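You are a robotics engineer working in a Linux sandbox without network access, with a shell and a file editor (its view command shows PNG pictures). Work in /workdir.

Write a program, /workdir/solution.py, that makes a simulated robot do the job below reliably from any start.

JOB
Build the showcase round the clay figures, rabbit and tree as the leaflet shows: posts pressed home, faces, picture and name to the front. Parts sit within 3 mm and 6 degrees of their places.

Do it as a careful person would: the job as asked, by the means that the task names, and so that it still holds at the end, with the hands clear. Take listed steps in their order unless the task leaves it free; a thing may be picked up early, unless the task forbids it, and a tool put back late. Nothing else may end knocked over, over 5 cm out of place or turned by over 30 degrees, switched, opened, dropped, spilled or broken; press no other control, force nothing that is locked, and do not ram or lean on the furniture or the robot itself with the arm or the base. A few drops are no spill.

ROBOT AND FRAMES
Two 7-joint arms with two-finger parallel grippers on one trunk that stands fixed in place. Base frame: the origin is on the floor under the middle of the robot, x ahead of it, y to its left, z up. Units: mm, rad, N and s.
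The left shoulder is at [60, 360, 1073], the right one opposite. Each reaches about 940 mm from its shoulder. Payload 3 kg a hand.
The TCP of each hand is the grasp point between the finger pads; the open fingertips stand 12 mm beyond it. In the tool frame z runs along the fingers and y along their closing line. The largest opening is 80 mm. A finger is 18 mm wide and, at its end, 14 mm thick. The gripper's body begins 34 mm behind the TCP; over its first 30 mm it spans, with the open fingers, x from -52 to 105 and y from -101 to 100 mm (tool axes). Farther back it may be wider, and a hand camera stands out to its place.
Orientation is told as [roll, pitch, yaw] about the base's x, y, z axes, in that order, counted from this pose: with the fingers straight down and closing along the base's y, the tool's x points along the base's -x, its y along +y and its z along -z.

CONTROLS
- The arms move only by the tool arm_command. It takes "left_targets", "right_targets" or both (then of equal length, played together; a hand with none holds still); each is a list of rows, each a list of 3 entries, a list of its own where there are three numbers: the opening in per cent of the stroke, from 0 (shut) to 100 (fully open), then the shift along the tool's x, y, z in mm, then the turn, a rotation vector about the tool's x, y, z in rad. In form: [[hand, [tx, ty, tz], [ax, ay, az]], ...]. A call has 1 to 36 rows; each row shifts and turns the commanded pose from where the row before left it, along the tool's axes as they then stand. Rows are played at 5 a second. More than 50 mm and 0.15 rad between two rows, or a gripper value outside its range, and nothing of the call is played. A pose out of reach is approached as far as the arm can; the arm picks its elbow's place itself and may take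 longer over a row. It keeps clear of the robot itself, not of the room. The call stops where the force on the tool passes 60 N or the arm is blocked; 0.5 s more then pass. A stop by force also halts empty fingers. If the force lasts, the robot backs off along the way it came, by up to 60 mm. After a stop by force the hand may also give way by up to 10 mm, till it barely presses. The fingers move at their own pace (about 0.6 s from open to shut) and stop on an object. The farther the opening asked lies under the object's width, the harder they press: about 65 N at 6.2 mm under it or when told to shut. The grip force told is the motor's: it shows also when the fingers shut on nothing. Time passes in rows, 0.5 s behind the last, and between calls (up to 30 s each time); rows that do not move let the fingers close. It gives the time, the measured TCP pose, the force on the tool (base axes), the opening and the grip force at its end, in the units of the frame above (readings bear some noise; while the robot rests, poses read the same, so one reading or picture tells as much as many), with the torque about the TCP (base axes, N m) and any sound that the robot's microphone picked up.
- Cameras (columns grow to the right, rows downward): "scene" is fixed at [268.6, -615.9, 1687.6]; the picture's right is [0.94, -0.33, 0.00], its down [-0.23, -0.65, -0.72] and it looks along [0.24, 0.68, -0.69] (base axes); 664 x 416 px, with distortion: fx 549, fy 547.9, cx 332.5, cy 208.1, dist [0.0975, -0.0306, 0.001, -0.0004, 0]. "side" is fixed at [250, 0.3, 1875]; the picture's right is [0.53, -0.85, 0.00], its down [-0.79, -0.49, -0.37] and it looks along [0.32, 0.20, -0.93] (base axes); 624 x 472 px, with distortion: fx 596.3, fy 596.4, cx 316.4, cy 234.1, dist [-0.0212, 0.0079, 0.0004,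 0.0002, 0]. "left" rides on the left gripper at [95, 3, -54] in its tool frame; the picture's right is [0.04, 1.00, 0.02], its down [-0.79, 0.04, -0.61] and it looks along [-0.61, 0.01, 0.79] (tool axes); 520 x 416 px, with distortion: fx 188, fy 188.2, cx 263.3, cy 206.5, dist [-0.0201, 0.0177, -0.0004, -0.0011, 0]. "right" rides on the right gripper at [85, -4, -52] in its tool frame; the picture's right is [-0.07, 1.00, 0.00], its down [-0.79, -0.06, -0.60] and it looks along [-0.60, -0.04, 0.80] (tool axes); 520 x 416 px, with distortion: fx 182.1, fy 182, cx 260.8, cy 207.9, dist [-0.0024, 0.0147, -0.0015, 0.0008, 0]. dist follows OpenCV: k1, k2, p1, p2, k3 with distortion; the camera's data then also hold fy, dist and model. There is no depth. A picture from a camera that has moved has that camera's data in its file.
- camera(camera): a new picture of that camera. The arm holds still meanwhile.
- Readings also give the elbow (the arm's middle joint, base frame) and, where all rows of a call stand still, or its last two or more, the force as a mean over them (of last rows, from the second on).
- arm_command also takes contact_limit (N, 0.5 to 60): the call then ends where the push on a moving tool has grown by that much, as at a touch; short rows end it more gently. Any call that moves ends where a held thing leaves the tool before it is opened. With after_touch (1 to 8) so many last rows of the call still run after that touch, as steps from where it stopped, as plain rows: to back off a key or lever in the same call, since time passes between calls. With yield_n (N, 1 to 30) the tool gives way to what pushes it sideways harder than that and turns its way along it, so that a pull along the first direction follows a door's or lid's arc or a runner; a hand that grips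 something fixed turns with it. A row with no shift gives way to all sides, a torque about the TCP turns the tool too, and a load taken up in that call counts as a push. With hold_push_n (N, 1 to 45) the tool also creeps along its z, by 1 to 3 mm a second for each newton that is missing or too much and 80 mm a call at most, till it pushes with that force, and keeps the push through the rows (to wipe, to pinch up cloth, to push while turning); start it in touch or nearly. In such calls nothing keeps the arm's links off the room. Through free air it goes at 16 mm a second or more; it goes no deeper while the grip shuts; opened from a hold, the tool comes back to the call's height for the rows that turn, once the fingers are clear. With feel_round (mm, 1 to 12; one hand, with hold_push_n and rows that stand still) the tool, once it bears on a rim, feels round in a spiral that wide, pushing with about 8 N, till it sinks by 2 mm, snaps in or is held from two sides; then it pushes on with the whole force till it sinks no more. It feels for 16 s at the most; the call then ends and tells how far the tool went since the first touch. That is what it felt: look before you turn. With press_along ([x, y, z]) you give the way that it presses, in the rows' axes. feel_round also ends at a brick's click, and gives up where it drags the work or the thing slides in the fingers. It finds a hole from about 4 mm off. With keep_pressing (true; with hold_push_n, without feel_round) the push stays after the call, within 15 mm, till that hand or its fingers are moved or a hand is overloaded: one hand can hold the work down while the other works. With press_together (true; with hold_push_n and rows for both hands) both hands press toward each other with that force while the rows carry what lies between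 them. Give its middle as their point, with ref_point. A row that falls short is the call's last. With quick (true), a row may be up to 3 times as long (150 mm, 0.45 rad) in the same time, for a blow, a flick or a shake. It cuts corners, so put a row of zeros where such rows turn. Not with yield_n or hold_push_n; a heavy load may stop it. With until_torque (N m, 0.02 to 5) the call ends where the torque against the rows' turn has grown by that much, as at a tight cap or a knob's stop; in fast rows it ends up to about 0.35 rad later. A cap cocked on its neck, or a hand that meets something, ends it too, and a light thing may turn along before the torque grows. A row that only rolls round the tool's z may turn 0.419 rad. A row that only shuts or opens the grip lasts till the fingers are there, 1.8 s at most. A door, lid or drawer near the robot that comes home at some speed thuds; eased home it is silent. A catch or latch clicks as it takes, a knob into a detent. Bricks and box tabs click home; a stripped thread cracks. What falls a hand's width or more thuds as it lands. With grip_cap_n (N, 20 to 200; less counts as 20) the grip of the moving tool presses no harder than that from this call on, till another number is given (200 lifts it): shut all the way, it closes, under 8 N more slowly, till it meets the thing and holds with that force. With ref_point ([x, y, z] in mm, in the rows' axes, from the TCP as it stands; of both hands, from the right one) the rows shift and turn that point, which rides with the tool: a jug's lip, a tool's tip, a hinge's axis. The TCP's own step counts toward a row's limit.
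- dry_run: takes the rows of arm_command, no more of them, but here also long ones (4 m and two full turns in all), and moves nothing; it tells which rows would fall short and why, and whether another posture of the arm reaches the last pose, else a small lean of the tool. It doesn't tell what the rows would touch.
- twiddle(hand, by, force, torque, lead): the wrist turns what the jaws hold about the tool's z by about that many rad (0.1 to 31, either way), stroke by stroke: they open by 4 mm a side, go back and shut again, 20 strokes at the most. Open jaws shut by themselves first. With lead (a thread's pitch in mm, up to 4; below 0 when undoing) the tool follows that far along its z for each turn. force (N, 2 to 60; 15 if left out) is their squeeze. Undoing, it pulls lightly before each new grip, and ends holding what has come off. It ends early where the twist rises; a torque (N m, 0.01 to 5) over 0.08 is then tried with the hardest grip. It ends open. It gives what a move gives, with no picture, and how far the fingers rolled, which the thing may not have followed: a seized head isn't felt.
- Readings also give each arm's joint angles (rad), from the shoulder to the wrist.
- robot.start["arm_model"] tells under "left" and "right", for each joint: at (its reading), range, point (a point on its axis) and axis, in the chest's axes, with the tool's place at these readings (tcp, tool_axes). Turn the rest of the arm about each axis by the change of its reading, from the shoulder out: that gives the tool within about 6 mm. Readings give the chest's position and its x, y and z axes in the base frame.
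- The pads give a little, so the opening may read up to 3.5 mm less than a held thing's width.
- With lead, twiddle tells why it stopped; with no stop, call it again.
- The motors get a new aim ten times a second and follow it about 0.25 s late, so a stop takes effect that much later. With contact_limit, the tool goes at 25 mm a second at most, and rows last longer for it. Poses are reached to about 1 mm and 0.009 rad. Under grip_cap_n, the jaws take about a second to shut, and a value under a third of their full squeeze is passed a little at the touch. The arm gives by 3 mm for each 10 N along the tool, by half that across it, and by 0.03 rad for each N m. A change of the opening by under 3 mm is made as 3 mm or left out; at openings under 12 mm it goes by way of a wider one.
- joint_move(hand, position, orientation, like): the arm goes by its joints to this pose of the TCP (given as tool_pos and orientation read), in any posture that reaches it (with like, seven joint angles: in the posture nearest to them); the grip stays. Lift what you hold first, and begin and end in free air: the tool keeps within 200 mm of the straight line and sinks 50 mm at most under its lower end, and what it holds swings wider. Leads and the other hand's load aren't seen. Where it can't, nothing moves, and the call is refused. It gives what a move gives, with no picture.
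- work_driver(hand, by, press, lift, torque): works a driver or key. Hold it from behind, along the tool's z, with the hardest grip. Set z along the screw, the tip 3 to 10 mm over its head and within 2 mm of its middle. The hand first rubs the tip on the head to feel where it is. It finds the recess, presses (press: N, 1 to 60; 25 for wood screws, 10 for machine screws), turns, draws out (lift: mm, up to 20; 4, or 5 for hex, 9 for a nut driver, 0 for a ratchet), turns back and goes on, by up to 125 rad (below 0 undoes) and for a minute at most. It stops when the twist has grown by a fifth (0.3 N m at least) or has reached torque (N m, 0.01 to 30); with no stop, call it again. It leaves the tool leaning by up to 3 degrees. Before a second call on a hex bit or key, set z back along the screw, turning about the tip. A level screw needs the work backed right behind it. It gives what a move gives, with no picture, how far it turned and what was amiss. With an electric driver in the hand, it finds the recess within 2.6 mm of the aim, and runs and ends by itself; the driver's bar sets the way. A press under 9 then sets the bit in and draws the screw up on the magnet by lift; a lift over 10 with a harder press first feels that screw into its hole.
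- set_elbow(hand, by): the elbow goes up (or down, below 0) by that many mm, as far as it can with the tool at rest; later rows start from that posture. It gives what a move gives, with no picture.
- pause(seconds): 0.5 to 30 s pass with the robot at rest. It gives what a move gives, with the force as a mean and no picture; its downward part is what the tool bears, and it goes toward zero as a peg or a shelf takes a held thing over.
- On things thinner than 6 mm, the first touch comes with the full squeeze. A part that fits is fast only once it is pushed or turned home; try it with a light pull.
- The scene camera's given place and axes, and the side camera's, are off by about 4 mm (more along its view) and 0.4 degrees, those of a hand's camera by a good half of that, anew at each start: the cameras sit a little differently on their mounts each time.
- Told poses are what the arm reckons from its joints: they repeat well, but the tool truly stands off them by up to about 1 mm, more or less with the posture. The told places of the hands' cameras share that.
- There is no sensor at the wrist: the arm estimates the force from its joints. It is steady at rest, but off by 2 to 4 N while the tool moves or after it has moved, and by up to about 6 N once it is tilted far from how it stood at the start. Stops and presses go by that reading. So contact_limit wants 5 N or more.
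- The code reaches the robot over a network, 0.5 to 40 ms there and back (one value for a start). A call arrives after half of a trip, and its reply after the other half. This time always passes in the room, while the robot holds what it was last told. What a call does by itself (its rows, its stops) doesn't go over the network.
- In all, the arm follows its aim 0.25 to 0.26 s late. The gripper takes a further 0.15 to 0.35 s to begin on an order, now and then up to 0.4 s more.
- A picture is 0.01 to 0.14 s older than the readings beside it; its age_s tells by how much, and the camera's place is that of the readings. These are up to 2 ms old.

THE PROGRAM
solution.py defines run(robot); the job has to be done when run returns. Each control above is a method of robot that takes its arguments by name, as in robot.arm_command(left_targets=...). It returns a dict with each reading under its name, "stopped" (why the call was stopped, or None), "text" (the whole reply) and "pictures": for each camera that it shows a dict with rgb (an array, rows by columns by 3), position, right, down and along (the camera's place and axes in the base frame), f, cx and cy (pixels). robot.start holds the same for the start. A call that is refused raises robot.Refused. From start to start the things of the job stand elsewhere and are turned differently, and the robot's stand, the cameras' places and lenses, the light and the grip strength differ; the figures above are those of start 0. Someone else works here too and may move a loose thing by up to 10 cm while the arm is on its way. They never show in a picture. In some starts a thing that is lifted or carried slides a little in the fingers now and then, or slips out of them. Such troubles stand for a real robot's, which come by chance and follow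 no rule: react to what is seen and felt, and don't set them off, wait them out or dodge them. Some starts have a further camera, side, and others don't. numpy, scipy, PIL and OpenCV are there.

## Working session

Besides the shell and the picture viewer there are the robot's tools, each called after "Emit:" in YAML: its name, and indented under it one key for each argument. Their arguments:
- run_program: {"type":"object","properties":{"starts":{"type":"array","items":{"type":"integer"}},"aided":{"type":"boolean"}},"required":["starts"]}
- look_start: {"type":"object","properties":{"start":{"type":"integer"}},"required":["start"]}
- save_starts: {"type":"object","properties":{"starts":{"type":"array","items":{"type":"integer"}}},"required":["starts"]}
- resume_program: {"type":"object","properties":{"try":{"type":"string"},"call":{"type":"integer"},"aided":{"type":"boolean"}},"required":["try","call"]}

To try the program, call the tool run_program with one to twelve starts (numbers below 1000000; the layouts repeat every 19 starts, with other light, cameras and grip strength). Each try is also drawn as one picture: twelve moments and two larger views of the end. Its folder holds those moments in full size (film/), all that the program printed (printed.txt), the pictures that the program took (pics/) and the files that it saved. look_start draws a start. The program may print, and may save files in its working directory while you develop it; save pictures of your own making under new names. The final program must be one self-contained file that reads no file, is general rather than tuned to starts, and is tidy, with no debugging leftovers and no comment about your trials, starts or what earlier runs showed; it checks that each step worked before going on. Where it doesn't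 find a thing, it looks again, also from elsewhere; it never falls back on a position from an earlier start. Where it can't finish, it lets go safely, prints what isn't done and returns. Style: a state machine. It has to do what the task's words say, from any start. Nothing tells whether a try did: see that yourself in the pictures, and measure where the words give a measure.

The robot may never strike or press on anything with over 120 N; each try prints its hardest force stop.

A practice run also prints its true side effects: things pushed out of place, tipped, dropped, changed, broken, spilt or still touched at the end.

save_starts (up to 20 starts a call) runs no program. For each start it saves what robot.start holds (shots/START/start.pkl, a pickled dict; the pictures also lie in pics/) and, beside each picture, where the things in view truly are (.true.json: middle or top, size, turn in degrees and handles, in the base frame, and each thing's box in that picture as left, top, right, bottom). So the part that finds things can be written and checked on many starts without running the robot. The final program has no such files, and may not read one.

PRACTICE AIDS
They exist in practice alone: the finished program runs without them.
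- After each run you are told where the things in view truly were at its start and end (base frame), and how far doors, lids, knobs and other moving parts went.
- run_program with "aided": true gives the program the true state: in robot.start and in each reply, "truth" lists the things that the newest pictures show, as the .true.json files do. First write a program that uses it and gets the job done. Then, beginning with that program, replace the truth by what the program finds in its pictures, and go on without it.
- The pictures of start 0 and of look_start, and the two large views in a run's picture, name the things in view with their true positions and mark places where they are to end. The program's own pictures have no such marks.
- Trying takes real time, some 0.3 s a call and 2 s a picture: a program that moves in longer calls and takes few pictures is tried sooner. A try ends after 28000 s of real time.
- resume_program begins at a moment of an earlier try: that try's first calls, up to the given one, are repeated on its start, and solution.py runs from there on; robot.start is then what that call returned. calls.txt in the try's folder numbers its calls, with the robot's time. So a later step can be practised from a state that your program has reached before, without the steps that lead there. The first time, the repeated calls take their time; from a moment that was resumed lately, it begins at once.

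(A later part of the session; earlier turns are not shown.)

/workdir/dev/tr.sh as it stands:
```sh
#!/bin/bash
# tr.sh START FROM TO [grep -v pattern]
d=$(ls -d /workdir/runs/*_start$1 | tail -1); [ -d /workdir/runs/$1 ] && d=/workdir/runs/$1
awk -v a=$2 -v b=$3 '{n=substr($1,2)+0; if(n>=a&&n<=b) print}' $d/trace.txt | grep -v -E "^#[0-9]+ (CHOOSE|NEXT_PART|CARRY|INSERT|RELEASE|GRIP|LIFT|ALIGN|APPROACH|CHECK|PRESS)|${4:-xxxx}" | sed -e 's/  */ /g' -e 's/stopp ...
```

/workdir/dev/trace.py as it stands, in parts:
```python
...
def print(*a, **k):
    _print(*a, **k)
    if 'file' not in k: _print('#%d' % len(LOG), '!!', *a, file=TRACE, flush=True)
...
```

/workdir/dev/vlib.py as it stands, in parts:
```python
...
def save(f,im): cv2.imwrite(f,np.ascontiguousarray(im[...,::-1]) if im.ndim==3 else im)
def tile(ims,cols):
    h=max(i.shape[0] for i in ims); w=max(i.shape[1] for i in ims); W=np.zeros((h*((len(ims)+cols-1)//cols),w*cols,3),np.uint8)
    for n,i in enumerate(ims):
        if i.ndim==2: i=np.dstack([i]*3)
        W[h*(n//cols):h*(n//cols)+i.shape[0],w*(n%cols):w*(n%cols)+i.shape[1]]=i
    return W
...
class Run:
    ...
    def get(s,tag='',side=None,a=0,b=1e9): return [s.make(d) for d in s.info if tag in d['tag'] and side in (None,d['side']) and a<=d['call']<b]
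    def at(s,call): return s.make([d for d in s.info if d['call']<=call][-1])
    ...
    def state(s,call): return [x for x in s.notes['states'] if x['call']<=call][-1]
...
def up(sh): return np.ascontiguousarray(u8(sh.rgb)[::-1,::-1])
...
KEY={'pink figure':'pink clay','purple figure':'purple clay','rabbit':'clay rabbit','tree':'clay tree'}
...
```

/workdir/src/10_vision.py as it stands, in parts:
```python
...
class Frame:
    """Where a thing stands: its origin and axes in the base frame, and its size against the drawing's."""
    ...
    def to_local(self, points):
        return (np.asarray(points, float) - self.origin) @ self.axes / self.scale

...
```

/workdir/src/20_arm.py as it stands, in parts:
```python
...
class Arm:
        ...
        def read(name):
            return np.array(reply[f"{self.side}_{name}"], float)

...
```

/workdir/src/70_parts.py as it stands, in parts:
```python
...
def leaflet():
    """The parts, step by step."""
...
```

Emit:
run_program:
  starts: [0,1,2,3,5,8,9,10,13,14,16,17]
  aided: true

```text
start 0: the program ran to its end; ended at 1184 s after 601 calls; force stops 0; side effects: none; picture: runs/015_start0/film.png
truly, at the start (base frame, mm): pink clay figure middle [745.0, 222.0, 792.0], turned 80.0 degrees; purple clay figure middle [510.0, 313.0, 792.0], turned -126.0 degrees; green clay tree middle [503.0, 264.0, 795.0], turned 67.0 degrees; white clay rabbit middle [473.0, 389.0, 777.0], turned 163.0 degrees; painted blue backdrop middle [649.0, 359.0, 805.0], turned -77.0 degrees; wide clear pane middle [693.0, 370.0, 805.0], turned -77.0 degrees; narrow clear pane middle [604.0, 349.0, 805.0], turned -77.0 degrees; narrow clear pane middle [560.0, 338.0, 805.0], turned -77.0 degrees; showcase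 lid middle [606.0, -63.0, 775.0], turned -159.0 degrees; gold name plate middle [725.0, -38.0, 768.0], turned 103.0 degrees; grooved corner post middle [768.0, 45.0, 816.0], turned 6.0 degrees; grooved corner post middle [778.0, -1.0, 816.0], turned -82.0 degrees; grooved corner post middle [789.0, -46.0, 816.0], turned 103.0 degrees; grooved corner post middle [800.0, -91.0, 816.0], turned 103.0 degrees; apple doll arm middle [621.0, 588.0, 760.0], turned -77.0 degrees; oblong showcase plinth middle [603.0, 146.0, 763.0], turned -77.0 degrees
truly, at the end (base frame, mm): pink clay figure middle [595.0, 186.0, 810.0], turned -78.0 degrees; purple clay figure middle [605.0, 145.0, 810.0], turned -75.0 degrees; green clay tree middle [646.0, 109.0, 812.0], turned 138.0 degrees; white clay rabbit middle [601.0, 98.0, 795.0], turned -77.0 degrees; painted blue backdrop middle [663.0, 159.0, 824.0], turned -76.0 degrees; wide clear pane middle [565.0, 135.0, 824.0], turned -76.0 degrees; narrow clear pane middle [595.0, 221.0, 824.0], turned 14.0 degrees; narrow clear pane middle [631.0, 73.0, 824.0], turned 14.0 degrees; showcase lid middle [614.0, 148.0, 888.0], turned 104.0 degrees; gold name plate middle [611.0, -75.0, 775.0], turned -77.0 degrees; grooved corner post middle [645.0, 233.0, 824.0], turned 13.0 degrees; grooved corner post middle [680.0, 85.0, 824.0], turned -77.0 degrees; grooved corner post middle [547.0, 209.0, 824.0], turned 103.0 degrees; grooved corner post middle [582.0, 62.0, 824.0], turned -166.0 degrees; apple doll arm middle [621.0, 588.0, 760.0], turned -77.0 degrees; pink doll bodice middle [616.0, 662.0, 764.0], turned -77.0 degrees
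Not done: name plate
cpu 66 calls 601 shots 174

start 1: the program ran to its end; ended at 1275 s after 676 calls; force stops 0; side effects: none; picture: runs/015_start1/film.png
truly, at the start (base frame, mm): pink clay figure middle [496.0, 311.0, 801.0], turned -147.0 degrees; purple clay figure middle [507.0, 270.0, 801.0], turned 77.0 degrees; green clay tree middle [474.0, 207.0, 804.0], turned 118.0 degrees; white clay rabbit middle [689.0, 122.0, 786.0], turned -72.0 degrees; painted blue backdrop middle [695.0, 261.0, 814.0], turned -95.0 degrees; wide clear pane middle [649.0, 265.0, 814.0], turned -95.0 degrees; narrow clear pane middle [603.0, 269.0, 814.0], turned -95.0 degrees; narrow clear pane middle [557.0, 272.0, 814.0], turned -95.0 degrees; showcase lid middle [467.0, -132.0, 784.0], turned 54.0 degrees; gold name plate middle [597.0, -142.0, 777.0], turned 85.0 degrees; grooved corner post middle [665.0, -76.0, 825.0], turned -100.0 degrees; grooved corner post middle [661.0, -123.0, 825.0], turned 85.0 degrees; grooved corner post middle [657.0, -170.0, 825.0], turned 173.0 degrees; grooved corner post middle [653.0, -217.0, 825.0], turned 0.0 degrees; apple doll arm middle [685.0, 475.0, 770.0], turned -95.0 degrees; red hat flower middle [758.0, 418.0, 766.0], turned -95.0 degrees
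truly, at the end (base frame, mm): pink clay figure middle [548.0, 117.0, 819.0], turned -94.0 degrees; purple clay figure middle [544.0, 74.0, 819.0], turned -93.0 degrees; green clay tree middle [571.0, 27.0, 821.0], turned 178.0 degrees; white clay rabbit middle [524.0, 31.0, 804.0], turned -95.0 degrees; painted blue backdrop middle [603.0, 69.0, 833.0], turned -95.0 degrees; wide clear pane middle [501.0, 78.0, 833.0], turned -95.0 degrees; narrow clear pane middle [546.0, -3.0, 833.0], turned -5.0 degrees; narrow clear pane middle [559.0, 150.0, 833.0], turned -5.0 degrees; showcase lid middle [552.0, 74.0, 899.0], turned -95.0 degrees; gold name plate middle [473.0, -141.0, 784.0], turned -95.0 degrees; grooved corner post middle [507.0, 154.0, 833.0], turned -95.0 degrees; grooved corner post middle [596.0, -7.0, 833.0], turned 85.0 degrees; grooved corner post middle [494.0, 1.0, 833.0], turned 175.0 degrees; grooved corner post middle [609.0, 146.0, 833.0], turned -5.0 degrees; teal t-shirt middle [674.0, -435.0, 770.0], its own corners (two of the hem, then the upper outer ends) [[622.0, -454.0, 751.0], [679.0, -429.0, 750.0], [702.0, -499.0, 749.0], [640.0, -316.0, 750.0]], the middle of its top edge [722.0, -403.0, 750.0], 22% lying open; folded teal t-shirt middle [596.0, -694.0, 779.0], turned -93.0 degrees
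Setback: the lid did not go in
Setback: the name plate slipped out of the fingers
Not done: name plate
cpu 68 calls 676 shots 183

start 2: the program ran to its end; ended at 301 s after 142 calls; force stops 0; side effects: none; picture: runs/015_start2/film.png
truly, at the start (base frame, mm): pink clay figure middle [626.0, 174.0, 803.0], turned -98.0 degrees; purple clay figure middle [736.0, -48.0, 803.0], turned -7.0 degrees; green clay tree middle [570.0, 86.0, 805.0], turned -29.0 degrees; white clay rabbit middle [578.0, 140.0, 788.0], turned -27.0 degrees; painted blue backdrop middle [741.0, 109.0, 816.0], turned -102.0 degrees; wide clear pane middle [786.0, 100.0, 816.0], turned -102.0 degrees; narrow clear pane middle [696.0, 119.0, 816.0], turned -102.0 degrees; narrow clear pane middle [650.0, 128.0, 816.0], turned -102.0 degrees; showcase lid middle [511.0, -272.0, 785.0], turned 98.0 degrees; gold name plate middle [638.0, -289.0, 779.0], turned 78.0 degrees; grooved corner post middle [713.0, -232.0, 827.0], turned 79.0 degrees; grooved corner post middle [704.0, -278.0, 827.0], turned 85.0 degrees; grooved corner post middle [694.0, -324.0, 827.0], turned -94.0 degrees; grooved corner post middle [684.0, -371.0, 827.0], turned 78.0 degrees; oblong showcase plinth middle [606.0, -67.0, 774.0], turned -102.0 degrees; showcase work board middle [636.0, -79.0, 764.0], turned -102.0 degrees
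truly, at the end (base frame, mm): pink clay figure middle [626.0, 174.0, 803.0], turned -98.0 degrees; purple clay figure middle [736.0, -48.0, 803.0], turned -7.0 degrees; green clay tree middle [658.0, 40.0, 780.0], turned 125.0 degrees; white clay rabbit middle [582.0, -109.0, 805.0], turned -101.0 degrees; painted blue backdrop middle [741.0, 109.0, 816.0], turned -102.0 degrees; wide clear pane middle [786.0, 100.0, 816.0], turned -102.0 degrees; narrow clear pane middle [696.0, 119.0, 816.0], turned -102.0 degrees; narrow clear pane middle [651.0, 128.0, 816.0], turned -102.0 degrees; showcase lid middle [511.0, -272.0, 785.0], turned 98.0 degrees; gold name plate middle [638.0, -289.0, 779.0], turned 78.0 degrees; grooved corner post middle [713.0, -232.0, 827.0], turned 79.0 degrees; grooved corner post middle [704.0, -278.0, 827.0], turned 85.0 degrees; grooved corner post middle [694.0, -324.0, 827.0], turned -94.0 degrees; grooved corner post middle [684.0, -371.0, 827.0], turned 78.0 degrees; teal t-shirt middle [677.0, -589.0, 772.0], its own corners (two of the hem, then the upper outer ends) [[624.0, -601.0, 753.0], [683.0, -584.0, 752.0], [697.0, -656.0, 751.0], [659.0, -467.0, 751.0]], the middle of its top edge [729.0, -564.0, 752.0], 22% lying open
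Setback: the tree was not found
Setback: the tree was not found
Not done: tree, pink figure, purple figure, post, post, post, post, backdrop, narrow pane, narrow pane, wide pane, lid, name plate
cpu 43 calls 142 shots 57

start 3: the program ran to its end; ended at 694 s after 327 calls; force stops 0; side effects: none; picture: runs/015_start3/film.png
truly, at the start (base frame, mm): pink clay figure middle [518.0, 336.0, 789.0], turned 72.0 degrees; purple clay figure middle [724.0, 248.0, 789.0], turned 88.0 degrees; green clay tree middle [545.0, 270.0, 792.0], turned 140.0 degrees; white clay rabbit middle [502.0, 392.0, 775.0], turned 125.0 degrees; painted blue backdrop middle [729.0, 366.0, 802.0], turned -78.0 degrees; wide clear pane middle [685.0, 357.0, 802.0], turned -78.0 degrees; narrow clear pane middle [641.0, 348.0, 802.0], turned -78.0 degrees; narrow clear pane middle [597.0, 338.0, 802.0], turned -78.0 degrees; showcase lid middle [629.0, -76.0, 772.0], turned -55.0 degrees; gold name plate middle [749.0, -39.0, 766.0], turned 102.0 degrees; grooved corner post middle [794.0, 42.0, 813.0], turned -166.0 degrees; grooved corner post middle [803.0, -3.0, 813.0], turned 102.0 degrees; grooved corner post middle [812.0, -48.0, 813.0], turned 107.0 degrees; grooved corner post middle [822.0, -93.0, 813.0], turned 102.0 degrees; oblong showcase plinth middle [634.0, 147.0, 761.0], turned -78.0 degrees; showcase work board middle [664.0, 148.0, 752.0], turned -78.0 degrees
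truly, at the end (base frame, mm): pink clay figure middle [629.0, 189.0, 806.0], turned -79.0 degrees; purple clay figure middle [637.0, 149.0, 806.0], turned -78.0 degrees; green clay tree middle [675.0, 111.0, 809.0], turned -143.0 degrees; white clay rabbit middle [631.0, 102.0, 792.0], turned -78.0 degrees; painted blue backdrop middle [730.0, 366.0, 802.0], turned -78.0 degrees; wide clear pane middle [686.0, 357.0, 801.0], turned -78.0 degrees; narrow clear pane middle [642.0, 348.0, 801.0], turned -78.0 degrees; narrow clear pane middle [598.0, 339.0, 801.0], turned -78.0 degrees; showcase lid middle [629.0, -76.0, 772.0], turned -55.0 degrees; gold name plate middle [749.0, -39.0, 766.0], turned 102.0 degrees; grooved corner post middle [794.0, 42.0, 813.0], turned -166.0 degrees; grooved corner post middle [803.0, -3.0, 813.0], turned 102.0 degrees; grooved corner post middle [708.0, 86.0, 821.0], turned 102.0 degrees; grooved corner post middle [678.0, 233.0, 821.0], turned 102.0 degrees; apple doll arm middle [662.0, 579.0, 759.0], turned -78.0 degrees; pink doll bodice middle [658.0, 657.0, 763.0], turned -78.0 degrees
Setback: the post has been moved
Setback: the post has been moved
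Setback: the post has been moved
Setback: the post has been moved
Setback: the post has been moved
Setback: the post has been moved
Not done: post, post, backdrop, narrow pane, narrow pane, wide pane, lid, name plate
cpu 41 calls 327 shots 108

start 5: the program ran to its end; ended at 1252 s after 663 calls; force stops 0; side effects: none; picture: runs/015_start5/film.png
truly, at the start (base frame, mm): pink clay figure middle [567.0, 128.0, 786.0], turned 98.0 degrees; purple clay figure middle [578.0, 179.0, 786.0], turned 62.0 degrees; green clay tree middle [584.0, 51.0, 789.0], turned 36.0 degrees; white clay rabbit middle [769.0, -45.0, 771.0], turned 179.0 degrees; painted blue backdrop middle [781.0, 102.0, 799.0], turned -94.0 degrees; wide clear pane middle [735.0, 105.0, 799.0], turned -94.0 degrees; narrow clear pane middle [689.0, 108.0, 799.0], turned -94.0 degrees; narrow clear pane middle [643.0, 111.0, 799.0], turned -94.0 degrees; showcase lid middle [566.0, -312.0, 769.0], turned 72.0 degrees; gold name plate middle [690.0, -302.0, 762.0], turned 86.0 degrees; grooved corner post middle [756.0, -235.0, 810.0], turned 86.0 degrees; grooved corner post middle [753.0, -282.0, 810.0], turned 87.0 degrees; grooved corner post middle [750.0, -329.0, 810.0], turned 175.0 degrees; grooved corner post middle [747.0, -376.0, 810.0], turned 86.0 degrees; oblong showcase plinth middle [627.0, -88.0, 757.0], turned -94.0 degrees; showcase work board middle [657.0, -95.0, 748.0], turned -94.0 degrees
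truly, at the end (base frame, mm): pink clay figure middle [632.0, -46.0, 804.0], turned -94.0 degrees; purple clay figure middle [629.0, -88.0, 804.0], turned -93.0 degrees; green clay tree middle [657.0, -135.0, 806.0], turned -2.0 degrees; white clay rabbit middle [611.0, -132.0, 789.0], turned -94.0 degrees; painted blue backdrop middle [689.0, -91.0, 818.0], turned -94.0 degrees; wide clear pane middle [587.0, -85.0, 818.0], turned -94.0 degrees; narrow clear pane middle [642.0, -13.0, 818.0], turned -4.0 degrees; narrow clear pane middle [632.0, -165.0, 818.0], turned -4.0 degrees; showcase lid middle [637.0, -89.0, 884.0], turned 86.0 degrees; gold name plate middle [567.0, -303.0, 769.0], turned -94.0 degrees; grooved corner post middle [694.0, -16.0, 819.0], turned 86.0 degrees; grooved corner post middle [592.0, -9.0, 819.0], turned 86.0 degrees; grooved corner post middle [582.0, -162.0, 819.0], turned 176.0 degrees; grooved corner post middle [684.0, -169.0, 819.0], turned 86.0 degrees
Setback: the post has been moved
Setback: the post has been moved
Setback: the post has been moved
Not done: name plate
cpu 66 calls 663 shots 196

start 8: the program ran to its end; ended at 354 s after 168 calls; force stops 0; side effects: none; picture: runs/015_start8/film.png
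truly, at the start (base frame, mm): pink clay figure middle [491.0, 448.0, 792.0], turned -114.0 degrees; purple clay figure middle [519.0, 378.0, 792.0], turned -66.0 degrees; green clay tree middle [513.0, 324.0, 794.0], turned 41.0 degrees; white clay rabbit middle [709.0, 309.0, 778.0], turned 67.0 degrees; painted blue backdrop middle [705.0, 416.0, 804.0], turned -81.0 degrees; wide clear pane middle [662.0, 409.0, 804.0], turned -81.0 degrees; narrow clear pane middle [620.0, 403.0, 804.0], turned -81.0 degrees; narrow clear pane middle [575.0, 396.0, 804.0], turned -81.0 degrees; showcase lid middle [586.0, 3.0, 776.0], turned 115.0 degrees; gold name plate middle [704.0, 28.0, 769.0], turned 99.0 degrees; grooved corner post middle [750.0, 103.0, 814.0], turned 100.0 degrees; grooved corner post middle [757.0, 59.0, 814.0], turned 11.0 degrees; grooved corner post middle [764.0, 16.0, 814.0], turned 99.0 degrees; grooved corner post middle [770.0, -28.0, 814.0], turned 99.0 degrees; oblong showcase plinth middle [603.0, 211.0, 765.0], turned -81.0 degrees; showcase work board middle [632.0, 211.0, 756.0], turned -81.0 degrees
truly, at the end (base frame, mm): pink clay figure middle [491.0, 448.0, 792.0], turned -114.0 degrees; purple clay figure middle [519.0, 378.0, 792.0], turned -66.0 degrees; green clay tree middle [513.0, 324.0, 794.0], turned 41.0 degrees; white clay rabbit middle [596.0, 167.0, 794.0], turned -82.0 degrees; painted blue backdrop middle [705.0, 416.0, 804.0], turned -81.0 degrees; wide clear pane middle [663.0, 409.0, 804.0], turned -81.0 degrees; narrow clear pane middle [620.0, 403.0, 804.0], turned -81.0 degrees; narrow clear pane middle [575.0, 396.0, 804.0], turned -81.0 degrees; showcase lid middle [586.0, 3.0, 776.0], turned 115.0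 degrees; gold name plate middle [704.0, 28.0, 769.0], turned 99.0 degrees; grooved corner post middle [750.0, 103.0, 814.0], turned 100.0 degrees; grooved corner post middle [757.0, 59.0, 814.0], turned 11.0 degrees; grooved corner post middle [764.0, 16.0, 814.0], turned 99.0 degrees; grooved corner post middle [770.0, -28.0, 814.0], turned 99.0 degrees; apple doll arm middle [652.0, 641.0, 764.0], turned -81.0 degrees; oblong showcase plinth middle [603.0, 211.0, 765.0], turned -81.0 degrees
Setback: the rabbit has been moved
Setback: the tree was not found
Setback: the tree was not found
Not done: tree, pink figure, purple figure, post, post, post, post, backdrop, narrow pane, narrow pane, wide pane, lid, name plate
cpu 46 calls 168 shots 68

start 9: the program ran to its end; ended at 1231 s after 651 calls; force stops 0; side effects: none; picture: runs/015_start9/film.png
truly, at the start (base frame, mm): pink clay figure middle [445.0, 333.0, 788.0], turned 170.0 degrees; purple clay figure middle [451.0, 404.0, 788.0], turned 81.0 degrees; green clay tree middle [483.0, 294.0, 790.0], turned 68.0 degrees; white clay rabbit middle [646.0, 299.0, 774.0], turned 21.0 degrees; painted blue backdrop middle [639.0, 390.0, 799.0], turned -77.0 degrees; wide clear pane middle [598.0, 381.0, 799.0], turned -77.0 degrees; narrow clear pane middle [558.0, 371.0, 799.0], turned -77.0 degrees; narrow clear pane middle [517.0, 362.0, 799.0], turned -77.0 degrees; showcase lid middle [573.0, -10.0, 772.0], turned 10.0 degrees; gold name plate middle [666.0, 17.0, 766.0], turned 103.0 degrees; grooved corner post middle [706.0, 92.0, 809.0], turned 103.0 degrees; grooved corner post middle [715.0, 51.0, 809.0], turned 103.0 degrees; grooved corner post middle [725.0, 10.0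, 809.0], turned 111.0 degrees; grooved corner post middle [734.0, -32.0, 809.0], turned 103.0 degrees; oblong showcase plinth middle [556.0, 186.0, 761.0], turned -77.0 degrees; showcase work board middle [584.0, 187.0, 753.0], turned -77.0 degrees
truly, at the end (base frame, mm): pink clay figure middle [551.0, 224.0, 803.0], turned -74.0 degrees; purple clay figure middle [560.0, 187.0, 803.0], turned -79.0 degrees; green clay tree middle [596.0, 153.0, 805.0], turned 25.0 degrees; white clay rabbit middle [554.0, 143.0, 790.0], turned -77.0 degrees; painted blue backdrop middle [612.0, 198.0, 817.0], turned -77.0 degrees; wide clear pane middle [522.0, 178.0, 817.0], turned -77.0 degrees; narrow clear pane middle [552.0, 256.0, 817.0], turned 13.0 degrees; narrow clear pane middle [582.0, 120.0, 817.0], turned 13.0 degrees; showcase lid middle [567.0, 188.0, 875.0], turned -77.0 degrees; gold name plate middle [559.0, -16.0, 772.0], turned -78.0 degrees; grooved corner post middle [597.0, 266.0, 817.0], turned 102.0 degrees; grooved corner post middle [627.0, 131.0, 817.0], turned 103.0 degrees; grooved corner post middle [507.0, 246.0, 817.0], turned 103.0 degrees; grooved corner post middle [537.0, 111.0, 817.0], turned 103.0 degrees; apple doll arm middle [571.0, 617.0, 761.0], turned -77.0 degrees; pink doll bodice middle [566.0, 695.0, 765.0], turned -77.0 degrees
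Not done: name plate
cpu 70 calls 651 shots 188

start 10: the program ran to its end; ended at 1148 s after 603 calls; force stops 0; side effects: none; picture: runs/015_start10/film.png
truly, at the start (base frame, mm): pink clay figure middle [672.0, 56.0, 796.0], turned 91.0 degrees; purple clay figure middle [494.0, 266.0, 796.0], turned 16.0 degrees; green clay tree middle [473.0, 129.0, 798.0], turned 73.0 degrees; white clay rabbit middle [498.0, 185.0, 781.0], turned 118.0 degrees; painted blue backdrop middle [686.0, 199.0, 808.0], turned -91.0 degrees; wide clear pane middle [641.0, 200.0, 808.0], turned -91.0 degrees; narrow clear pane middle [596.0, 200.0, 808.0], turned -91.0 degrees; narrow clear pane middle [551.0, 201.0, 808.0], turned -91.0 degrees; showcase lid middle [514.0, -203.0, 779.0], turned -115.0 degrees; gold name plate middle [619.0, -199.0, 772.0], turned 89.0 degrees; grooved corner post middle [679.0, -130.0, 819.0], turned -176.0 degrees; grooved corner post middle [679.0, -176.0, 819.0], turned 89.0 degrees; grooved corner post middle [678.0, -222.0, 819.0], turned -87.0 degrees; grooved corner post middle [678.0, -268.0, 819.0], turned 89.0 degrees; oblong showcase plinth middle [546.0, 6.0, 767.0], turned -91.0 degrees; showcase work board middle [576.0, 1.0, 758.0], turned -91.0 degrees
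truly, at the end (base frame, mm): pink clay figure middle [551.0, 48.0, 813.0], turned -89.0 degrees; purple clay figure middle [550.0, 5.0, 813.0], turned -91.0 degrees; green clay tree middle [579.0, -39.0, 815.0], turned 125.0 degrees; white clay rabbit middle [534.0, -39.0, 798.0], turned -91.0 degrees; painted blue backdrop middle [607.0, 5.0, 827.0], turned -91.0 degrees; wide clear pane middle [508.0, 7.0, 827.0], turned -91.0 degrees; narrow clear pane middle [559.0, 80.0, 827.0], turned -1.0 degrees; narrow clear pane middle [555.0, -69.0, 827.0], turned -1.0 degrees; showcase lid middle [558.0, 6.0, 890.0], turned -91.0 degrees; gold name plate middle [500.0, -208.0, 779.0], turned -91.0 degrees; grooved corner post middle [506.0, -69.0, 827.0], turned 179.0 degrees; grooved corner post middle [508.0, 81.0, 827.0], turned 89.0 degrees; grooved corner post middle [606.0, -70.0, 827.0], turned -91.0 degrees; grooved corner post middle [608.0, 79.0, 827.0], turned 89.0 degrees; apple doll arm middle [666.0, 421.0, 766.0], turned -91.0 degrees; pink doll bodice middle [679.0, 498.0, 769.0], turned -91.0 degrees
Not done: name plate
cpu 64 calls 603 shots 174

start 13: the program ran to its end; ended at 1163 s after 608 calls; force stops 0; side effects: none; picture: runs/015_start13/film.png
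truly, at the start (base frame, mm): pink clay figure middle [516.0, 164.0, 792.0], turned -153.0 degrees; purple clay figure middle [531.0, 224.0, 792.0], turned 125.0 degrees; green clay tree middle [515.0, 97.0, 794.0], turned -100.0 degrees; white clay rabbit middle [680.0, 16.0, 778.0], turned -110.0 degrees; painted blue backdrop middle [709.0, 130.0, 803.0], turned -100.0 degrees; wide clear pane middle [667.0, 137.0, 803.0], turned -100.0 degrees; narrow clear pane middle [626.0, 144.0, 803.0], turned -100.0 degrees; narrow clear pane middle [584.0, 151.0, 803.0], turned -100.0 degrees; showcase lid middle [474.0, -241.0, 776.0], turned -23.0 degrees; gold name plate middle [587.0, -229.0, 770.0], turned 80.0 degrees; grooved corner post middle [654.0, -174.0, 814.0], turned 169.0 degrees; grooved corner post middle [646.0, -216.0, 814.0], turned 80.0 degrees; grooved corner post middle [639.0, -259.0, 814.0], turned 80.0 degrees; grooved corner post middle [632.0, -301.0, 814.0], turned -9.0 degrees; oblong showcase plinth middle [551.0, -28.0, 765.0], turned -100.0 degrees; showcase leaflet middle [817.0, -144.0, 876.0], turned -100.0 degrees
truly, at the end (base frame, mm): pink clay figure middle [561.0, 8.0, 808.0], turned -101.0 degrees; purple clay figure middle [554.0, -30.0, 808.0], turned -100.0 degrees; green clay tree middle [575.0, -76.0, 810.0], turned -38.0 degrees; white clay rabbit middle [534.0, -69.0, 794.0], turned -101.0 degrees; painted blue backdrop middle [608.0, -41.0, 821.0], turned -100.0 degrees; wide clear pane middle [515.0, -23.0, 821.0], turned -100.0 degrees; narrow clear pane middle [550.0, -101.0, 821.0], turned -10.0 degrees; narrow clear pane middle [574.0, 37.0, 821.0], turned -10.0 degrees; showcase lid middle [562.0, -32.0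, 881.0], turned -100.0 degrees; gold name plate middle [476.0, -219.0, 776.0], turned -100.0 degrees; grooved corner post middle [504.0, -93.0, 821.0], turned 170.0 degrees; grooved corner post middle [596.0, -109.0, 821.0], turned 80.0 degrees; grooved corner post middle [620.0, 29.0, 821.0], turned 80.0 degrees; grooved corner post middle [528.0, 45.0, 821.0], turned -10.0 degrees; teal t-shirt middle [639.0, -546.0, 765.0], its own corners (two of the hem, then the upper outer ends) [[585.0, -560.0, 747.0], [644.0, -540.0, 745.0], [660.0, -612.0, 745.0], [615.0, -425.0, 745.0]], the middle of its top edge [689.0, -519.0, 745.0], 22% lying open
Not done: name plate
cpu 66 calls 608 shots 174

start 14: the program ran to its end; ended at 1412 s after 758 calls; force stops 0; side effects: none; picture: runs/015_start14/film.png
truly, at the start (base frame, mm): pink clay figure middle [720.0, -14.0, 803.0], turned -40.0 degrees; purple clay figure middle [556.0, 212.0, 803.0], turned 95.0 degrees; green clay tree middle [529.0, 114.0, 805.0], turned 92.0 degrees; white clay rabbit middle [531.0, 162.0, 788.0], turned -108.0 degrees; painted blue backdrop middle [735.0, 110.0, 815.0], turned -104.0 degrees; wide clear pane middle [690.0, 122.0, 815.0], turned -104.0 degrees; narrow clear pane middle [646.0, 133.0, 815.0], turned -104.0 degrees; narrow clear pane middle [601.0, 145.0, 815.0], turned -104.0 degrees; showcase lid middle [459.0, -267.0, 785.0], turned 99.0 degrees; gold name plate middle [571.0, -270.0, 778.0], turned 76.0 degrees; grooved corner post middle [648.0, -216.0, 826.0], turned 161.0 degrees; grooved corner post middle [637.0, -261.0, 826.0], turned 76.0 degrees; grooved corner post middle [625.0, -307.0, 826.0], turned -12.0 degrees; grooved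 corner post middle [614.0, -353.0, 826.0], turned -104.0 degrees; oblong showcase plinth middle [549.0, -48.0, 773.0], turned -104.0 degrees; showcase work board middle [577.0, -61.0, 764.0], turned -104.0 degrees
truly, at the end (base frame, mm): pink clay figure middle [562.0, -7.0, 820.0], turned -104.0 degrees; purple clay figure middle [552.0, -48.0, 820.0], turned -104.0 degrees; green clay tree middle [571.0, -100.0, 822.0], turned 151.0 degrees; white clay rabbit middle [525.0, -89.0, 805.0], turned -105.0 degrees; painted blue backdrop middle [608.0, -64.0, 835.0], turned -104.0 degrees; wide clear pane middle [510.0, -37.0, 835.0], turned -104.0 degrees; narrow clear pane middle [540.0, -125.0, 835.0], turned -14.0 degrees; narrow clear pane middle [579.0, 23.0, 835.0], turned -14.0 degrees; showcase lid middle [559.0, -50.0, 900.0], turned 75.0 degrees; gold name plate middle [450.0, -249.0, 786.0], turned -105.0 degrees; grooved corner post middle [590.0, -137.0, 835.0], turned 166.0 degrees; grooved corner post middle [491.0, -112.0, 835.0], turned 76.0 degrees; grooved corner post middle [529.0, 36.0, 835.0], turned -15.0 degrees; grooved corner post middle [628.0, 11.0, 835.0], turned -104.0 degrees; teal t-shirt middle [598.0, -572.0, 772.0], its own corners (two of the hem, then the upper outer ends) [[544.0, -582.0, 753.0], [603.0, -567.0, 751.0], [614.0, -640.0, 751.0], [584.0, -449.0, 751.0]], the middle of its top edge [651.0, -549.0, 752.0], 22% lying open
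Setback: there is no room to take the rabbit
Setback: the purple figure has been moved
Setback: the lid did not go in
Not done: name plate
cpu 82 calls 758 shots 201

start 16: the program ran to its end; ended at 1124 s after 594 calls; force stops 0; side effects: none; picture: runs/015_start16/film.png
truly, at the start (base frame, mm): pink clay figure middle [549.0, 244.0, 802.0], turned -178.0 degrees; purple clay figure middle [752.0, 138.0, 802.0], turned -69.0 degrees; green clay tree middle [546.0, 192.0, 805.0], turned 47.0 degrees; white clay rabbit middle [554.0, 287.0, 787.0], turned 156.0 degrees; painted blue backdrop middle [755.0, 261.0, 815.0], turned -86.0 degrees; wide clear pane middle [709.0, 258.0, 815.0], turned -86.0 degrees; narrow clear pane middle [663.0, 255.0, 815.0], turned -86.0 degrees; narrow clear pane middle [617.0, 252.0, 815.0], turned -86.0 degrees; showcase lid middle [595.0, -157.0, 785.0], turned 95.0 degrees; gold name plate middle [702.0, -146.0, 775.0], turned 90.0 degrees; grooved corner post middle [776.0, -76.0, 826.0], turned 99.0 degrees; grooved corner post middle [779.0, -123.0, 826.0], turned -91.0 degrees; grooved corner post middle [782.0, -170.0, 826.0], turned 10.0 degrees; grooved corner post middle [785.0, -217.0, 826.0], turned 94.0 degrees; oblong showcase plinth middle [628.0, 52.0, 773.0], turned -86.0 degrees; showcase work board middle [659.0, 49.0, 764.0], turned -86.0 degrees
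truly, at the end (base frame, mm): pink clay figure middle [629.0, 95.0, 820.0], turned -86.0 degrees; purple clay figure middle [632.0, 52.0, 820.0], turned -86.0 degrees; green clay tree middle [665.0, 9.0, 822.0], turned 112.0 degrees; white clay rabbit middle [618.0, 6.0, 804.0], turned -87.0 degrees; painted blue backdrop middle [690.0, 54.0, 834.0], turned -86.0 degrees; wide clear pane middle [588.0, 48.0, 834.0], turned -86.0 degrees; narrow clear pane middle [645.0, -25.0, 834.0], turned 4.0 degrees; narrow clear pane middle [635.0, 129.0, 834.0], turned 4.0 degrees; showcase lid middle [640.0, 52.0, 899.0], turned 94.0 degrees; gold name plate middle [596.0, -171.0, 785.0], turned -86.0 degrees; grooved corner post middle [583.0, 125.0, 834.0], turned 94.0 degrees; grooved corner post middle [593.0, -28.0, 834.0], turned -86.0 degrees; grooved corner post middle [696.0, -21.0, 834.0], turned 4.0 degrees; grooved corner post middle [685.0, 132.0, 834.0], turned 94.0 degrees; apple doll arm middle [717.0, 480.0, 770.0], turned -86.0 degrees
Not done: name plate
cpu 65 calls 594 shots 174

start 17: the program ran to its end; ended at 1142 s after 594 calls; force stops 0; side effects: none; picture: runs/015_start17/film.png
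truly, at the start (base frame, mm): pink clay figure middle [678.0, 204.0, 784.0], turned -22.0 degrees; purple clay figure middle [474.0, 278.0, 784.0], turned -163.0 degrees; green clay tree middle [494.0, 232.0, 786.0], turned -89.0 degrees; white clay rabbit middle [504.0, 341.0, 769.0], turned 93.0 degrees; painted blue backdrop middle [681.0, 324.0, 796.0], turned -83.0 degrees; wide clear pane middle [637.0, 319.0, 796.0], turned -83.0 degrees; narrow clear pane middle [592.0, 314.0, 796.0], turned -83.0 degrees; narrow clear pane middle [548.0, 309.0, 796.0], turned -83.0 degrees; showcase lid middle [558.0, -116.0, 767.0], turned 114.0 degrees; gold name plate middle [680.0, -63.0, 757.0], turned 100.0 degrees; grooved corner post middle [717.0, -3.0, 807.0], turned 97.0 degrees; grooved corner post middle [723.0, -49.0, 807.0], turned -89.0 degrees; grooved corner post middle [728.0, -94.0, 807.0], turned 97.0 degrees; grooved corner post middle [733.0, -140.0, 807.0], turned 179.0 degrees; red hat flower middle [714.0, 504.0, 750.0], turned -83.0 degrees; apple doll arm middle [634.0, 544.0, 753.0], turned -83.0 degrees
truly, at the end (base frame, mm): pink clay figure middle [566.0, 157.0, 801.0], turned -82.0 degrees; purple clay figure middle [571.0, 115.0, 801.0], turned -83.0 degrees; green clay tree middle [606.0, 76.0, 803.0], turned -26.0 degrees; white clay rabbit middle [561.0, 70.0, 786.0], turned -85.0 degrees; painted blue backdrop middle [628.0, 122.0, 815.0], turned -83.0 degrees; wide clear pane middle [529.0, 110.0, 815.0], turned -83.0 degrees; narrow clear pane middle [587.0, 41.0, 815.0], turned 7.0 degrees; narrow clear pane middle [569.0, 191.0, 815.0], turned 7.0 degrees; showcase lid middle [578.0, 117.0, 879.0], turned 97.0 degrees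; gold name plate middle [545.0, -103.0, 767.0], turned -84.0 degrees; grooved corner post middle [538.0, 36.0, 815.0], turned 97.0 degrees; grooved corner post middle [520.0, 185.0, 815.0], turned -83.0 degrees; grooved corner post middle [637.0, 48.0, 815.0], turned 97.0 degrees; grooved corner post middle [619.0, 197.0, 815.0], turned 97.0 degrees; apple doll arm middle [634.0, 544.0, 753.0], turned -83.0 degrees
Not done: name plate
cpu 67 calls 594 shots 174
```

```bash
cd /workdir; dev/tr.sh 10 470 530 'play|opening|held'; echo; dev/tr.sh 2 28 100 'opening' | head -40; echo; dev/tr.sh 8 28 110 'opening|play|figure' | head -30
```

```text
#481 measure plinth 3 s0.54 (0.5 1.4 0.6) y-0.8 t0.1 d0.8 | true (1.3 0.8 0.8) y-0 t0
#481 measure name plate 3 s0.73 (214.5 -44.2 10.9) y-11.9 t0.4 d2.2 front 0.31 | true (215.1 -44.1 10.8) y-12 t0
#481 plan right (0, 0, np.float64(21.523673243382753)) yaw 0 pitch 0.00 goal (215.0 -45.0 10.0) y0.0 t0.0 room [20.84 18.97] slack [334. 334.] twist [
#483 measure name plate 1 s0.66 (214.3 -44.4 11.7) y-12.6 t0.4 d0.8 front 0.24 | true (215.1 -44.1 10.8) y-12 t0
#506 measure plinth 3 s0.54 (0.2 1.0 0.6) y-0.4 t0.0 d0.8 | true (1.3 0.8 0.8) y-0 t0
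#506 measure name plate 3 s0.73 (215.2 -44.9 11.0) y0.6 t0.4 d1.3 front 0.41 | true (215.1 -45.1 10.8) y-0 t0
#506 plan right (0, 0, np.float64(21.523673243382753)) yaw 0 pitch 0.00 goal (215.0 -45.0 10.0) y0.0 t0.0 room [20.98 18.97] slack [334. 334.] twist [
#508 measure name plate 1 s0.67 (215.2 -45.0 11.2) y0.6 t0.3 d0.2 front 0.27 | true (215.1 -45.1 10.8) y-0 t0
#530 measure plinth 3 s0.56 (0.5 1.2 0.7) y-0.5 t0.1 d0.8 | true (1.3 0.8 0.8) y-0 t0
#530 measure name plate 3 s0.73 (215.5 -45.1 11.2) y-0.5 t0.3 d1.2 front 0.40 | true (215.1 -45.1 10.8) y-1 t0
#530 plan right (0, 0, np.float64(21.523673243382753)) yaw 0 pitch 0.00 goal (215.0 -45.0 10.0) y0.0 t0.0 room [21.29 18.97] slack [335. 334.] twist [

#28 right [606.71 -67.36 762.38] -101.88 1.0265 [ 0.83 -2.79 1.21 -0.16 -1.99 0.31]
#28 left [606. -67.32 762.71] -101.98 1.0240 [ 1.16 2.84 1.06 5.53 -4.35 1.23]
#28 FIND rabbit t=55
#32 search tree s1.20 (-138.7 -65.2 0.0) y-0.3 t0.0 cpu 0.4 | true (-139.2 -65.5 -0.7) y73 t0
#32 search pink figure s1.29 (-234.4 -29.9 -0.0) y4.2 t0.0 cpu 1.3 | true (-234.6 -29.8 -0.7) y4 t0
#32 search purple figure s1.13 (-44.4 120.6 -0.1) y100.1 t0.0 cpu 1.5 | true (-44.8 120.3 -0.7) y95 t0
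#32 search rabbit s0.67 (-192.9 -68.9 -0.0) y72.7 t0.0 cpu 0.5 | true (-192.4 -68.8 -0.7) y75 t0
#40 measure rabbit 4 s1.00 (-193.1 -69.5 -0.0) y75.2 t0.0 d0.6 | true (-192.4 -68.8 -0.7) y75 t0
#40 measure tree 4 s1.18 (-138.7 -65.9 -0.1) y0.5 t0.0 d0.8 | true (-139.2 -65.5 -0.7) y73 t0
#40 measure pink figure 4 s1.27 (-234.5 -30.3 -0.1) y4.8 t0.0 d0.4 | true (-234.6 -29.8 -0.7) y4 t0
#40 plan right (0, 0.3, np.float64(24.087120922070966)) yaw 90 pitch -0.60 goal (44.0 -13.0 17.0) y0.0 t0.0 room [3.42 9.21] slack [104. 137.] twist [
#43 measure rabbit 1 s0.72 (-193.3 -69.1 -0.0) y74.6 t0.0 d0.4 | true (-191.9 -69.0 -0.4) y75 t0
#50 held rabbit s0.36 shift [-0.08 -0.45 -0.05] turn [-0.78 -0.65 -0.19] (-192.9 -69.6 38.2) y74.7 t1.0 | true (-192.9 -69.2 37.6) y76 t4
#52 held rabbit s0.43 shift [-0.01 0.07 0.22] turn [ 0.49 -0.35 0.13] (43.9 -12.3 46.4) y0.4 t0.6 | true (44.3 -13.3 46.4) y1 t4
#52 measure plinth 1 s0.64 (-0.3 -0.1 0.2) y-0.1 t0.0 d0.4 | true (-0.2 -0.7 -0.4) y-0 t0
#54 play 7.0 h8.94 [ 44.38 -12.97 50.68] F [ 0.6 -0.2 1.7] g 20.7 
#55 play 6.0 h-0.46 [ 44.61 -12.62 41.52] F [ 0.5 -0.1 0.7] g 20.7 stop 7 
#56 play 6.0 h-0.46 [ 44.71 -12.6 41.52] F [ 0.5 -0.4 0.4] g 20.7 stop 3 
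#67 measure plinth 4 s0.77 (-0.3 -1.3 0.0) y-0.2 t0.0 d1.2 | true (0.0 -1.7 -0.4) y-0 t0
#67 measure rabbit 4 s0.90 (44.2 -14.4 17.1) y0.4 t0.0 d0.6 | true (44.7 -15.2 17.2) y1 t0
#67 FIND tree t=143
#72 measure pink figure 2 s1.27 (-234.4 -29.8 -0.1) y4.8 t0.0 d0.6 | true (-234.6 -29.8 -0.7) y4 t0
#72 measure purple figure 2 s1.14 (-44.4 120.5 -0.1) y100.7 t0.0 d0.1 | true (-44.8 120.3 -0.7) y95 t0
#72 measure tree 2 s-1.48 (-127.6 -51.1 -0.1) y1.1 t0.0 d18.9 | true (-113.1 27.9 -16.3) y-133 t103
#72 search tree s0.50 (-116.3 15.8 -0.0) y-0.9 t0.0 cpu 0.3 | true (-113.1 27.9 -16.3) y-133 t103
#76 measure tree 2 s0.13 (-113.4 12.4 -0.0) y-1.3 t0.0 d4.6 | true (-113.1 27.9 -16.3) y-133 t103
#80 measure pink figure 2 s1.19 (-234.6 -29.9 -0.1) y5.1 t0.0 d0.2 | true (-234.6 -29.8 -0.7) y4 t0
#80 measure purple figure 2 s1.10 (-44.4 120.8 -0.1) y96.7 t0.0 d0.4 | true (-44.8 120.3 -0.7) y95 t0
#80 measure tree 2 s-1.50 (-128.8 -48.0 -0.1) y1.1 t0.0 d20.9 | true (-113.1 27.9 -16.3) y-133 t103
#80 search tree s0.55 (-109.1 12.4 -0.0) y-1.3 t0.0 cpu 0.3 | true (-113.1 27.9 -16.3) y-133 t103
#84 measure tree 2 s0.10 (-112.3 11.0 0.0) y-0.6 t0.0 d3.6 | true (-113.1 27.9 -16.3) y-133 t103
#88 measure pink figure 2 s1.33 (-234.7 -29.5 -0.2) y4.5 t0.0 d0.3 | true (-234.6 -29.8 -0.7) y4 t0
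#88 measure purple figure 2 s1.22 (-44.4 120.8 -0.2) y98.5 t0.0 d0.1 | true (-44.8 120.3 -0.7) y95 t0
#88 measure tree 2 s-1.38 (-151.2 -81.4 -0.1) y2.0 t0.0 d20.4 | true (-113.1 27.9 -16.3) y-133 t103
#93 measure pink figure 2 s0.00 (-218.5 -40.1 -0.2) y4.5 t0.0 d19.8 | true (-234.0 -30.0 -0.4) y4 t0
#93 measure purple figure 2 s1.11 (-45.5 120.2 -0.1) y94.4 t0.0 d1.3 | true (-44.4 119.4 -0.4) y95 t0
#93 measure tree 2 s0.00 (-122.5 -76.5 -0.1) y0.5 t0.0 d19.8 | true (-112.6 27.4 -16.0) y-133 t103
#97 measure pink figure 2 s0.84 (-235.3 -30.5 -0.2) y2.4 t0.0 d1.1 | true (-234.0 -30.0 -0.4) y4 t0
#97 measure purple figure 2 s0.88 (-45.1 120.1 -0.1) y95.1 t0.0 d0.5 | true (-44.4 119.4 -0.4) y95 t0
#97 measure tree 2 s-1.39 (-156.1 -54.4 -0.0) y-0.4 t0.0 d21.5 | true (-112.6 27.4 -16.0) y-133 t103

#28 right [602.62 211.26 753.55] -81.33 0.9591 [-0.33 -0.65 2.66 2.99 -3.06 -2.39]
#28 left [602.46 210.74 753.8 ] -81.30 0.9568 [-0.17 0.28 4.4 3.08 -2.37 7.46]
#28 FIND rabbit t=54
#32 search tree s0.56 (-130.5 -75.1 -0.0) y1.2 t0.0 cpu 0.4 | true (-131.2 -74.5 0.2) y122 t0
#32 search rabbit s0.58 (-83.9 124.7 -0.0) y156.3 t0.0 cpu 0.6 | true (-84.7 125.6 0.2) y148 t0
#40 measure rabbit 4 s0.57 (-84.2 125.0 0.1) y148.1 t0.0 d0.4 | true (-84.7 125.6 0.2) y148 t0
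#40 plan left (0, -3.6, np.float64(39.474397995615185)) yaw 270 pitch 0.45 goal (44.0 -13.0 17.0) y0.0 t0.0 room [ 7.26 36.53] slack [167. 267.] twist
#43 measure rabbit 1 s0.18 (-84.0 125.2 0.0) y148.1 t0.0 d0.3 | true (-84.7 125.6 0.2) y148 t0
#43 !! Setback: the rabbit has been moved
#43 RECOVER 
#46 FIND rabbit t=96
#50 measure tree 2 s0.61 (-130.6 -75.0 0.0) y0.0 t0.0 d0.1 | true (-131.2 -74.5 0.2) y122 t0
#50 measure rabbit 2 s0.60 (-83.7 125.5 0.1) y158.0 t0.0 d0.8 | true (-84.7 125.6 0.2) y148 t0
#58 measure rabbit 4 s0.56 (-84.3 124.9 -0.0) y148.4 t0.0 d0.9 | true (-84.7 125.6 0.2) y148 t0
#58 plan left (0, -3.6, np.float64(39.474397995615185)) yaw 270 pitch 0.45 goal (44.0 -13.0 17.0) y0.0 t0.0 room [ 7.91 36.53] slack [167. 267.] twist
#61 measure rabbit 1 s0.20 (-84.3 125.3 -0.1) y149.4 t0.0 d0.4 | true (-84.7 125.6 0.2) y148 t0
#68 held rabbit s0.52 shift [-0.99 0.41 -0.36] turn [ 2.52 0.92 -0.43] (-83.7 126.2 40.7) y147.8 t2.6 | true (-84.5 126.6 39.9) y148 t2
#71 held rabbit s0.38 shift [-0.33 0.66 -0.24] turn [ 1.59 -1.01 -0.29] (45.4 -13.6 49.9) y-0.2 t2.1 | true (44.3 -12.6 48.3) y1 t6
#71 measure plinth 1 s0.65 (0.2 -0.2 0.2) y-0.0 t0.0 d0.3 | true (-0.2 0.6 0.2) y0 t0
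#86 measure plinth 4 s0.76 (-0.1 -0.2 0.1) y-0.0 t0.0 d0.3 | true (-0.2 0.6 0.2) y0 t0
#86 measure rabbit 4 s0.77 (44.0 -13.2 17.2) y0.0 t0.0 d0.2 | true (44.2 -13.6 16.9) y-1 t0
#86 FIND tree t=177
#90 measure tree 2 s0.61 (-130.5 -75.1 0.0) y1.9 t0.0 d0.1 | true (-131.2 -74.5 0.2) y122 t0
#94 measure tree 2 s0.16 (-130.6 -75.5 0.1) y3.6 t0.0 d0.4 | true (-131.2 -74.5 0.2) y122 t0
#94 search tree s0.61 (-130.5 -75.1 0.0) y1.6 t0.0 cpu 0.4 | true (-131.2 -74.5 0.2) y122 t0
#98 measure tree 2 s0.24 (-130.6 -75.2 0.1) y4.5 t0.0 d0.2 | true (-131.2 -74.5 0.2) y122 t0
#102 measure tree 2 s0.34 (-130.3 -75.5 0.1) y1.8 t0.0 d0.4 | true (-131.2 -74.5 0.2) y122 t0
#102 search tree s0.34 (-130.4 -75.5 0.0) y-0.8 t0.0 cpu 0.3 | true (-131.2 -74.5 0.2) y122 t0
#106 measure tree 2 s0.35 (-134.2 -81.5 0.0) y1.6 t0.0 d6.8 | true (-131.2 -74.5 0.2) y122 t0
#106 search tree s0.38 (-135.5 -81.4 0.0) y-2.0 t0.0 cpu 0.6 | true (-131.2 -74.5 0.2) y122 t0
```

```bash
cd /workdir && cat > dev/moves.py <<'EOF'
# lists changes of true places that the program did not make: moves.py START...
exec(open('/workdir/dev/vlib.py').read())
for s in sys.argv[1:]:
    R=Run(int(s) if s.isdigit() else s); last={}; B=Frame(*R.info[-1]['board']); names=[p.name for p in sum(leaflet(),[])]
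    for i,(n,k,r) in enumerate(R.log):
        if n!='camera':
            if r.get('heard') and 'snap' not in str(r['heard']): print(s,i,'heard',r['heard'],R.state(i)['state'])
            if r.get('stopped') and 'as much as was asked' not in r['stopped']: print(s,i,r['stopped'][:150],R.state(i)['state'])
            continue
        for t in r.get('truth') or []:
            if 'post' in t['name'] or 'narrow' in t['name'] or 'tilt' not in t: continue
            c=B.to_local(t['centre']); key=t['name']
            if key in last and np.linalg.norm(c-last[key][1])>4:
                j=last[key][0]; st=[x for x in R.notes['states'] if j<=x['call']<=i]
                held=any(x['state'] in('lift','carry','insert') and KEY.get(names[x['part']],names[x['part']].split()[0]) in key for x in st)
                if not held: print(s,key,'#%d-%d'%(j,i),last[key][1].round(),'->',c.round(),'yaw',last[key][2],t['yaw'],'tilt',t['tilt'],'|',names[R.state(j)['part'] or 0],R.state(j)['state'],[x['state'] for x in st][:12])
            last[key]=(i,c,t['yaw'])
EOF
python dev/moves.py 0 1 2 3 5 8 9 10 13 14 16 17; cat > /tmp/a.py <<'EOF'
exec(open('/workdir/dev/vlib.py').read())
R=Run(8); Q=Run(2)
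save('v/a.png',tile([up(R.at(31)),up(R.at(93)),up(R.at(4)),up(Q.at(43)),up(Q.at(50)),up(Q.at(72))],3))
EOF
python /tmp/a.py
```

```text
1 610 stopped in row 5 (right hand): the held thing left the tool; the commanded pose is now the measured one insert
2 green clay tree #39-42 [-139.  -66.   42.] -> [-113.   27.   17.] yaw -29.0 125.0 tilt 103 | rabbit find ['choose', 'approach']
```

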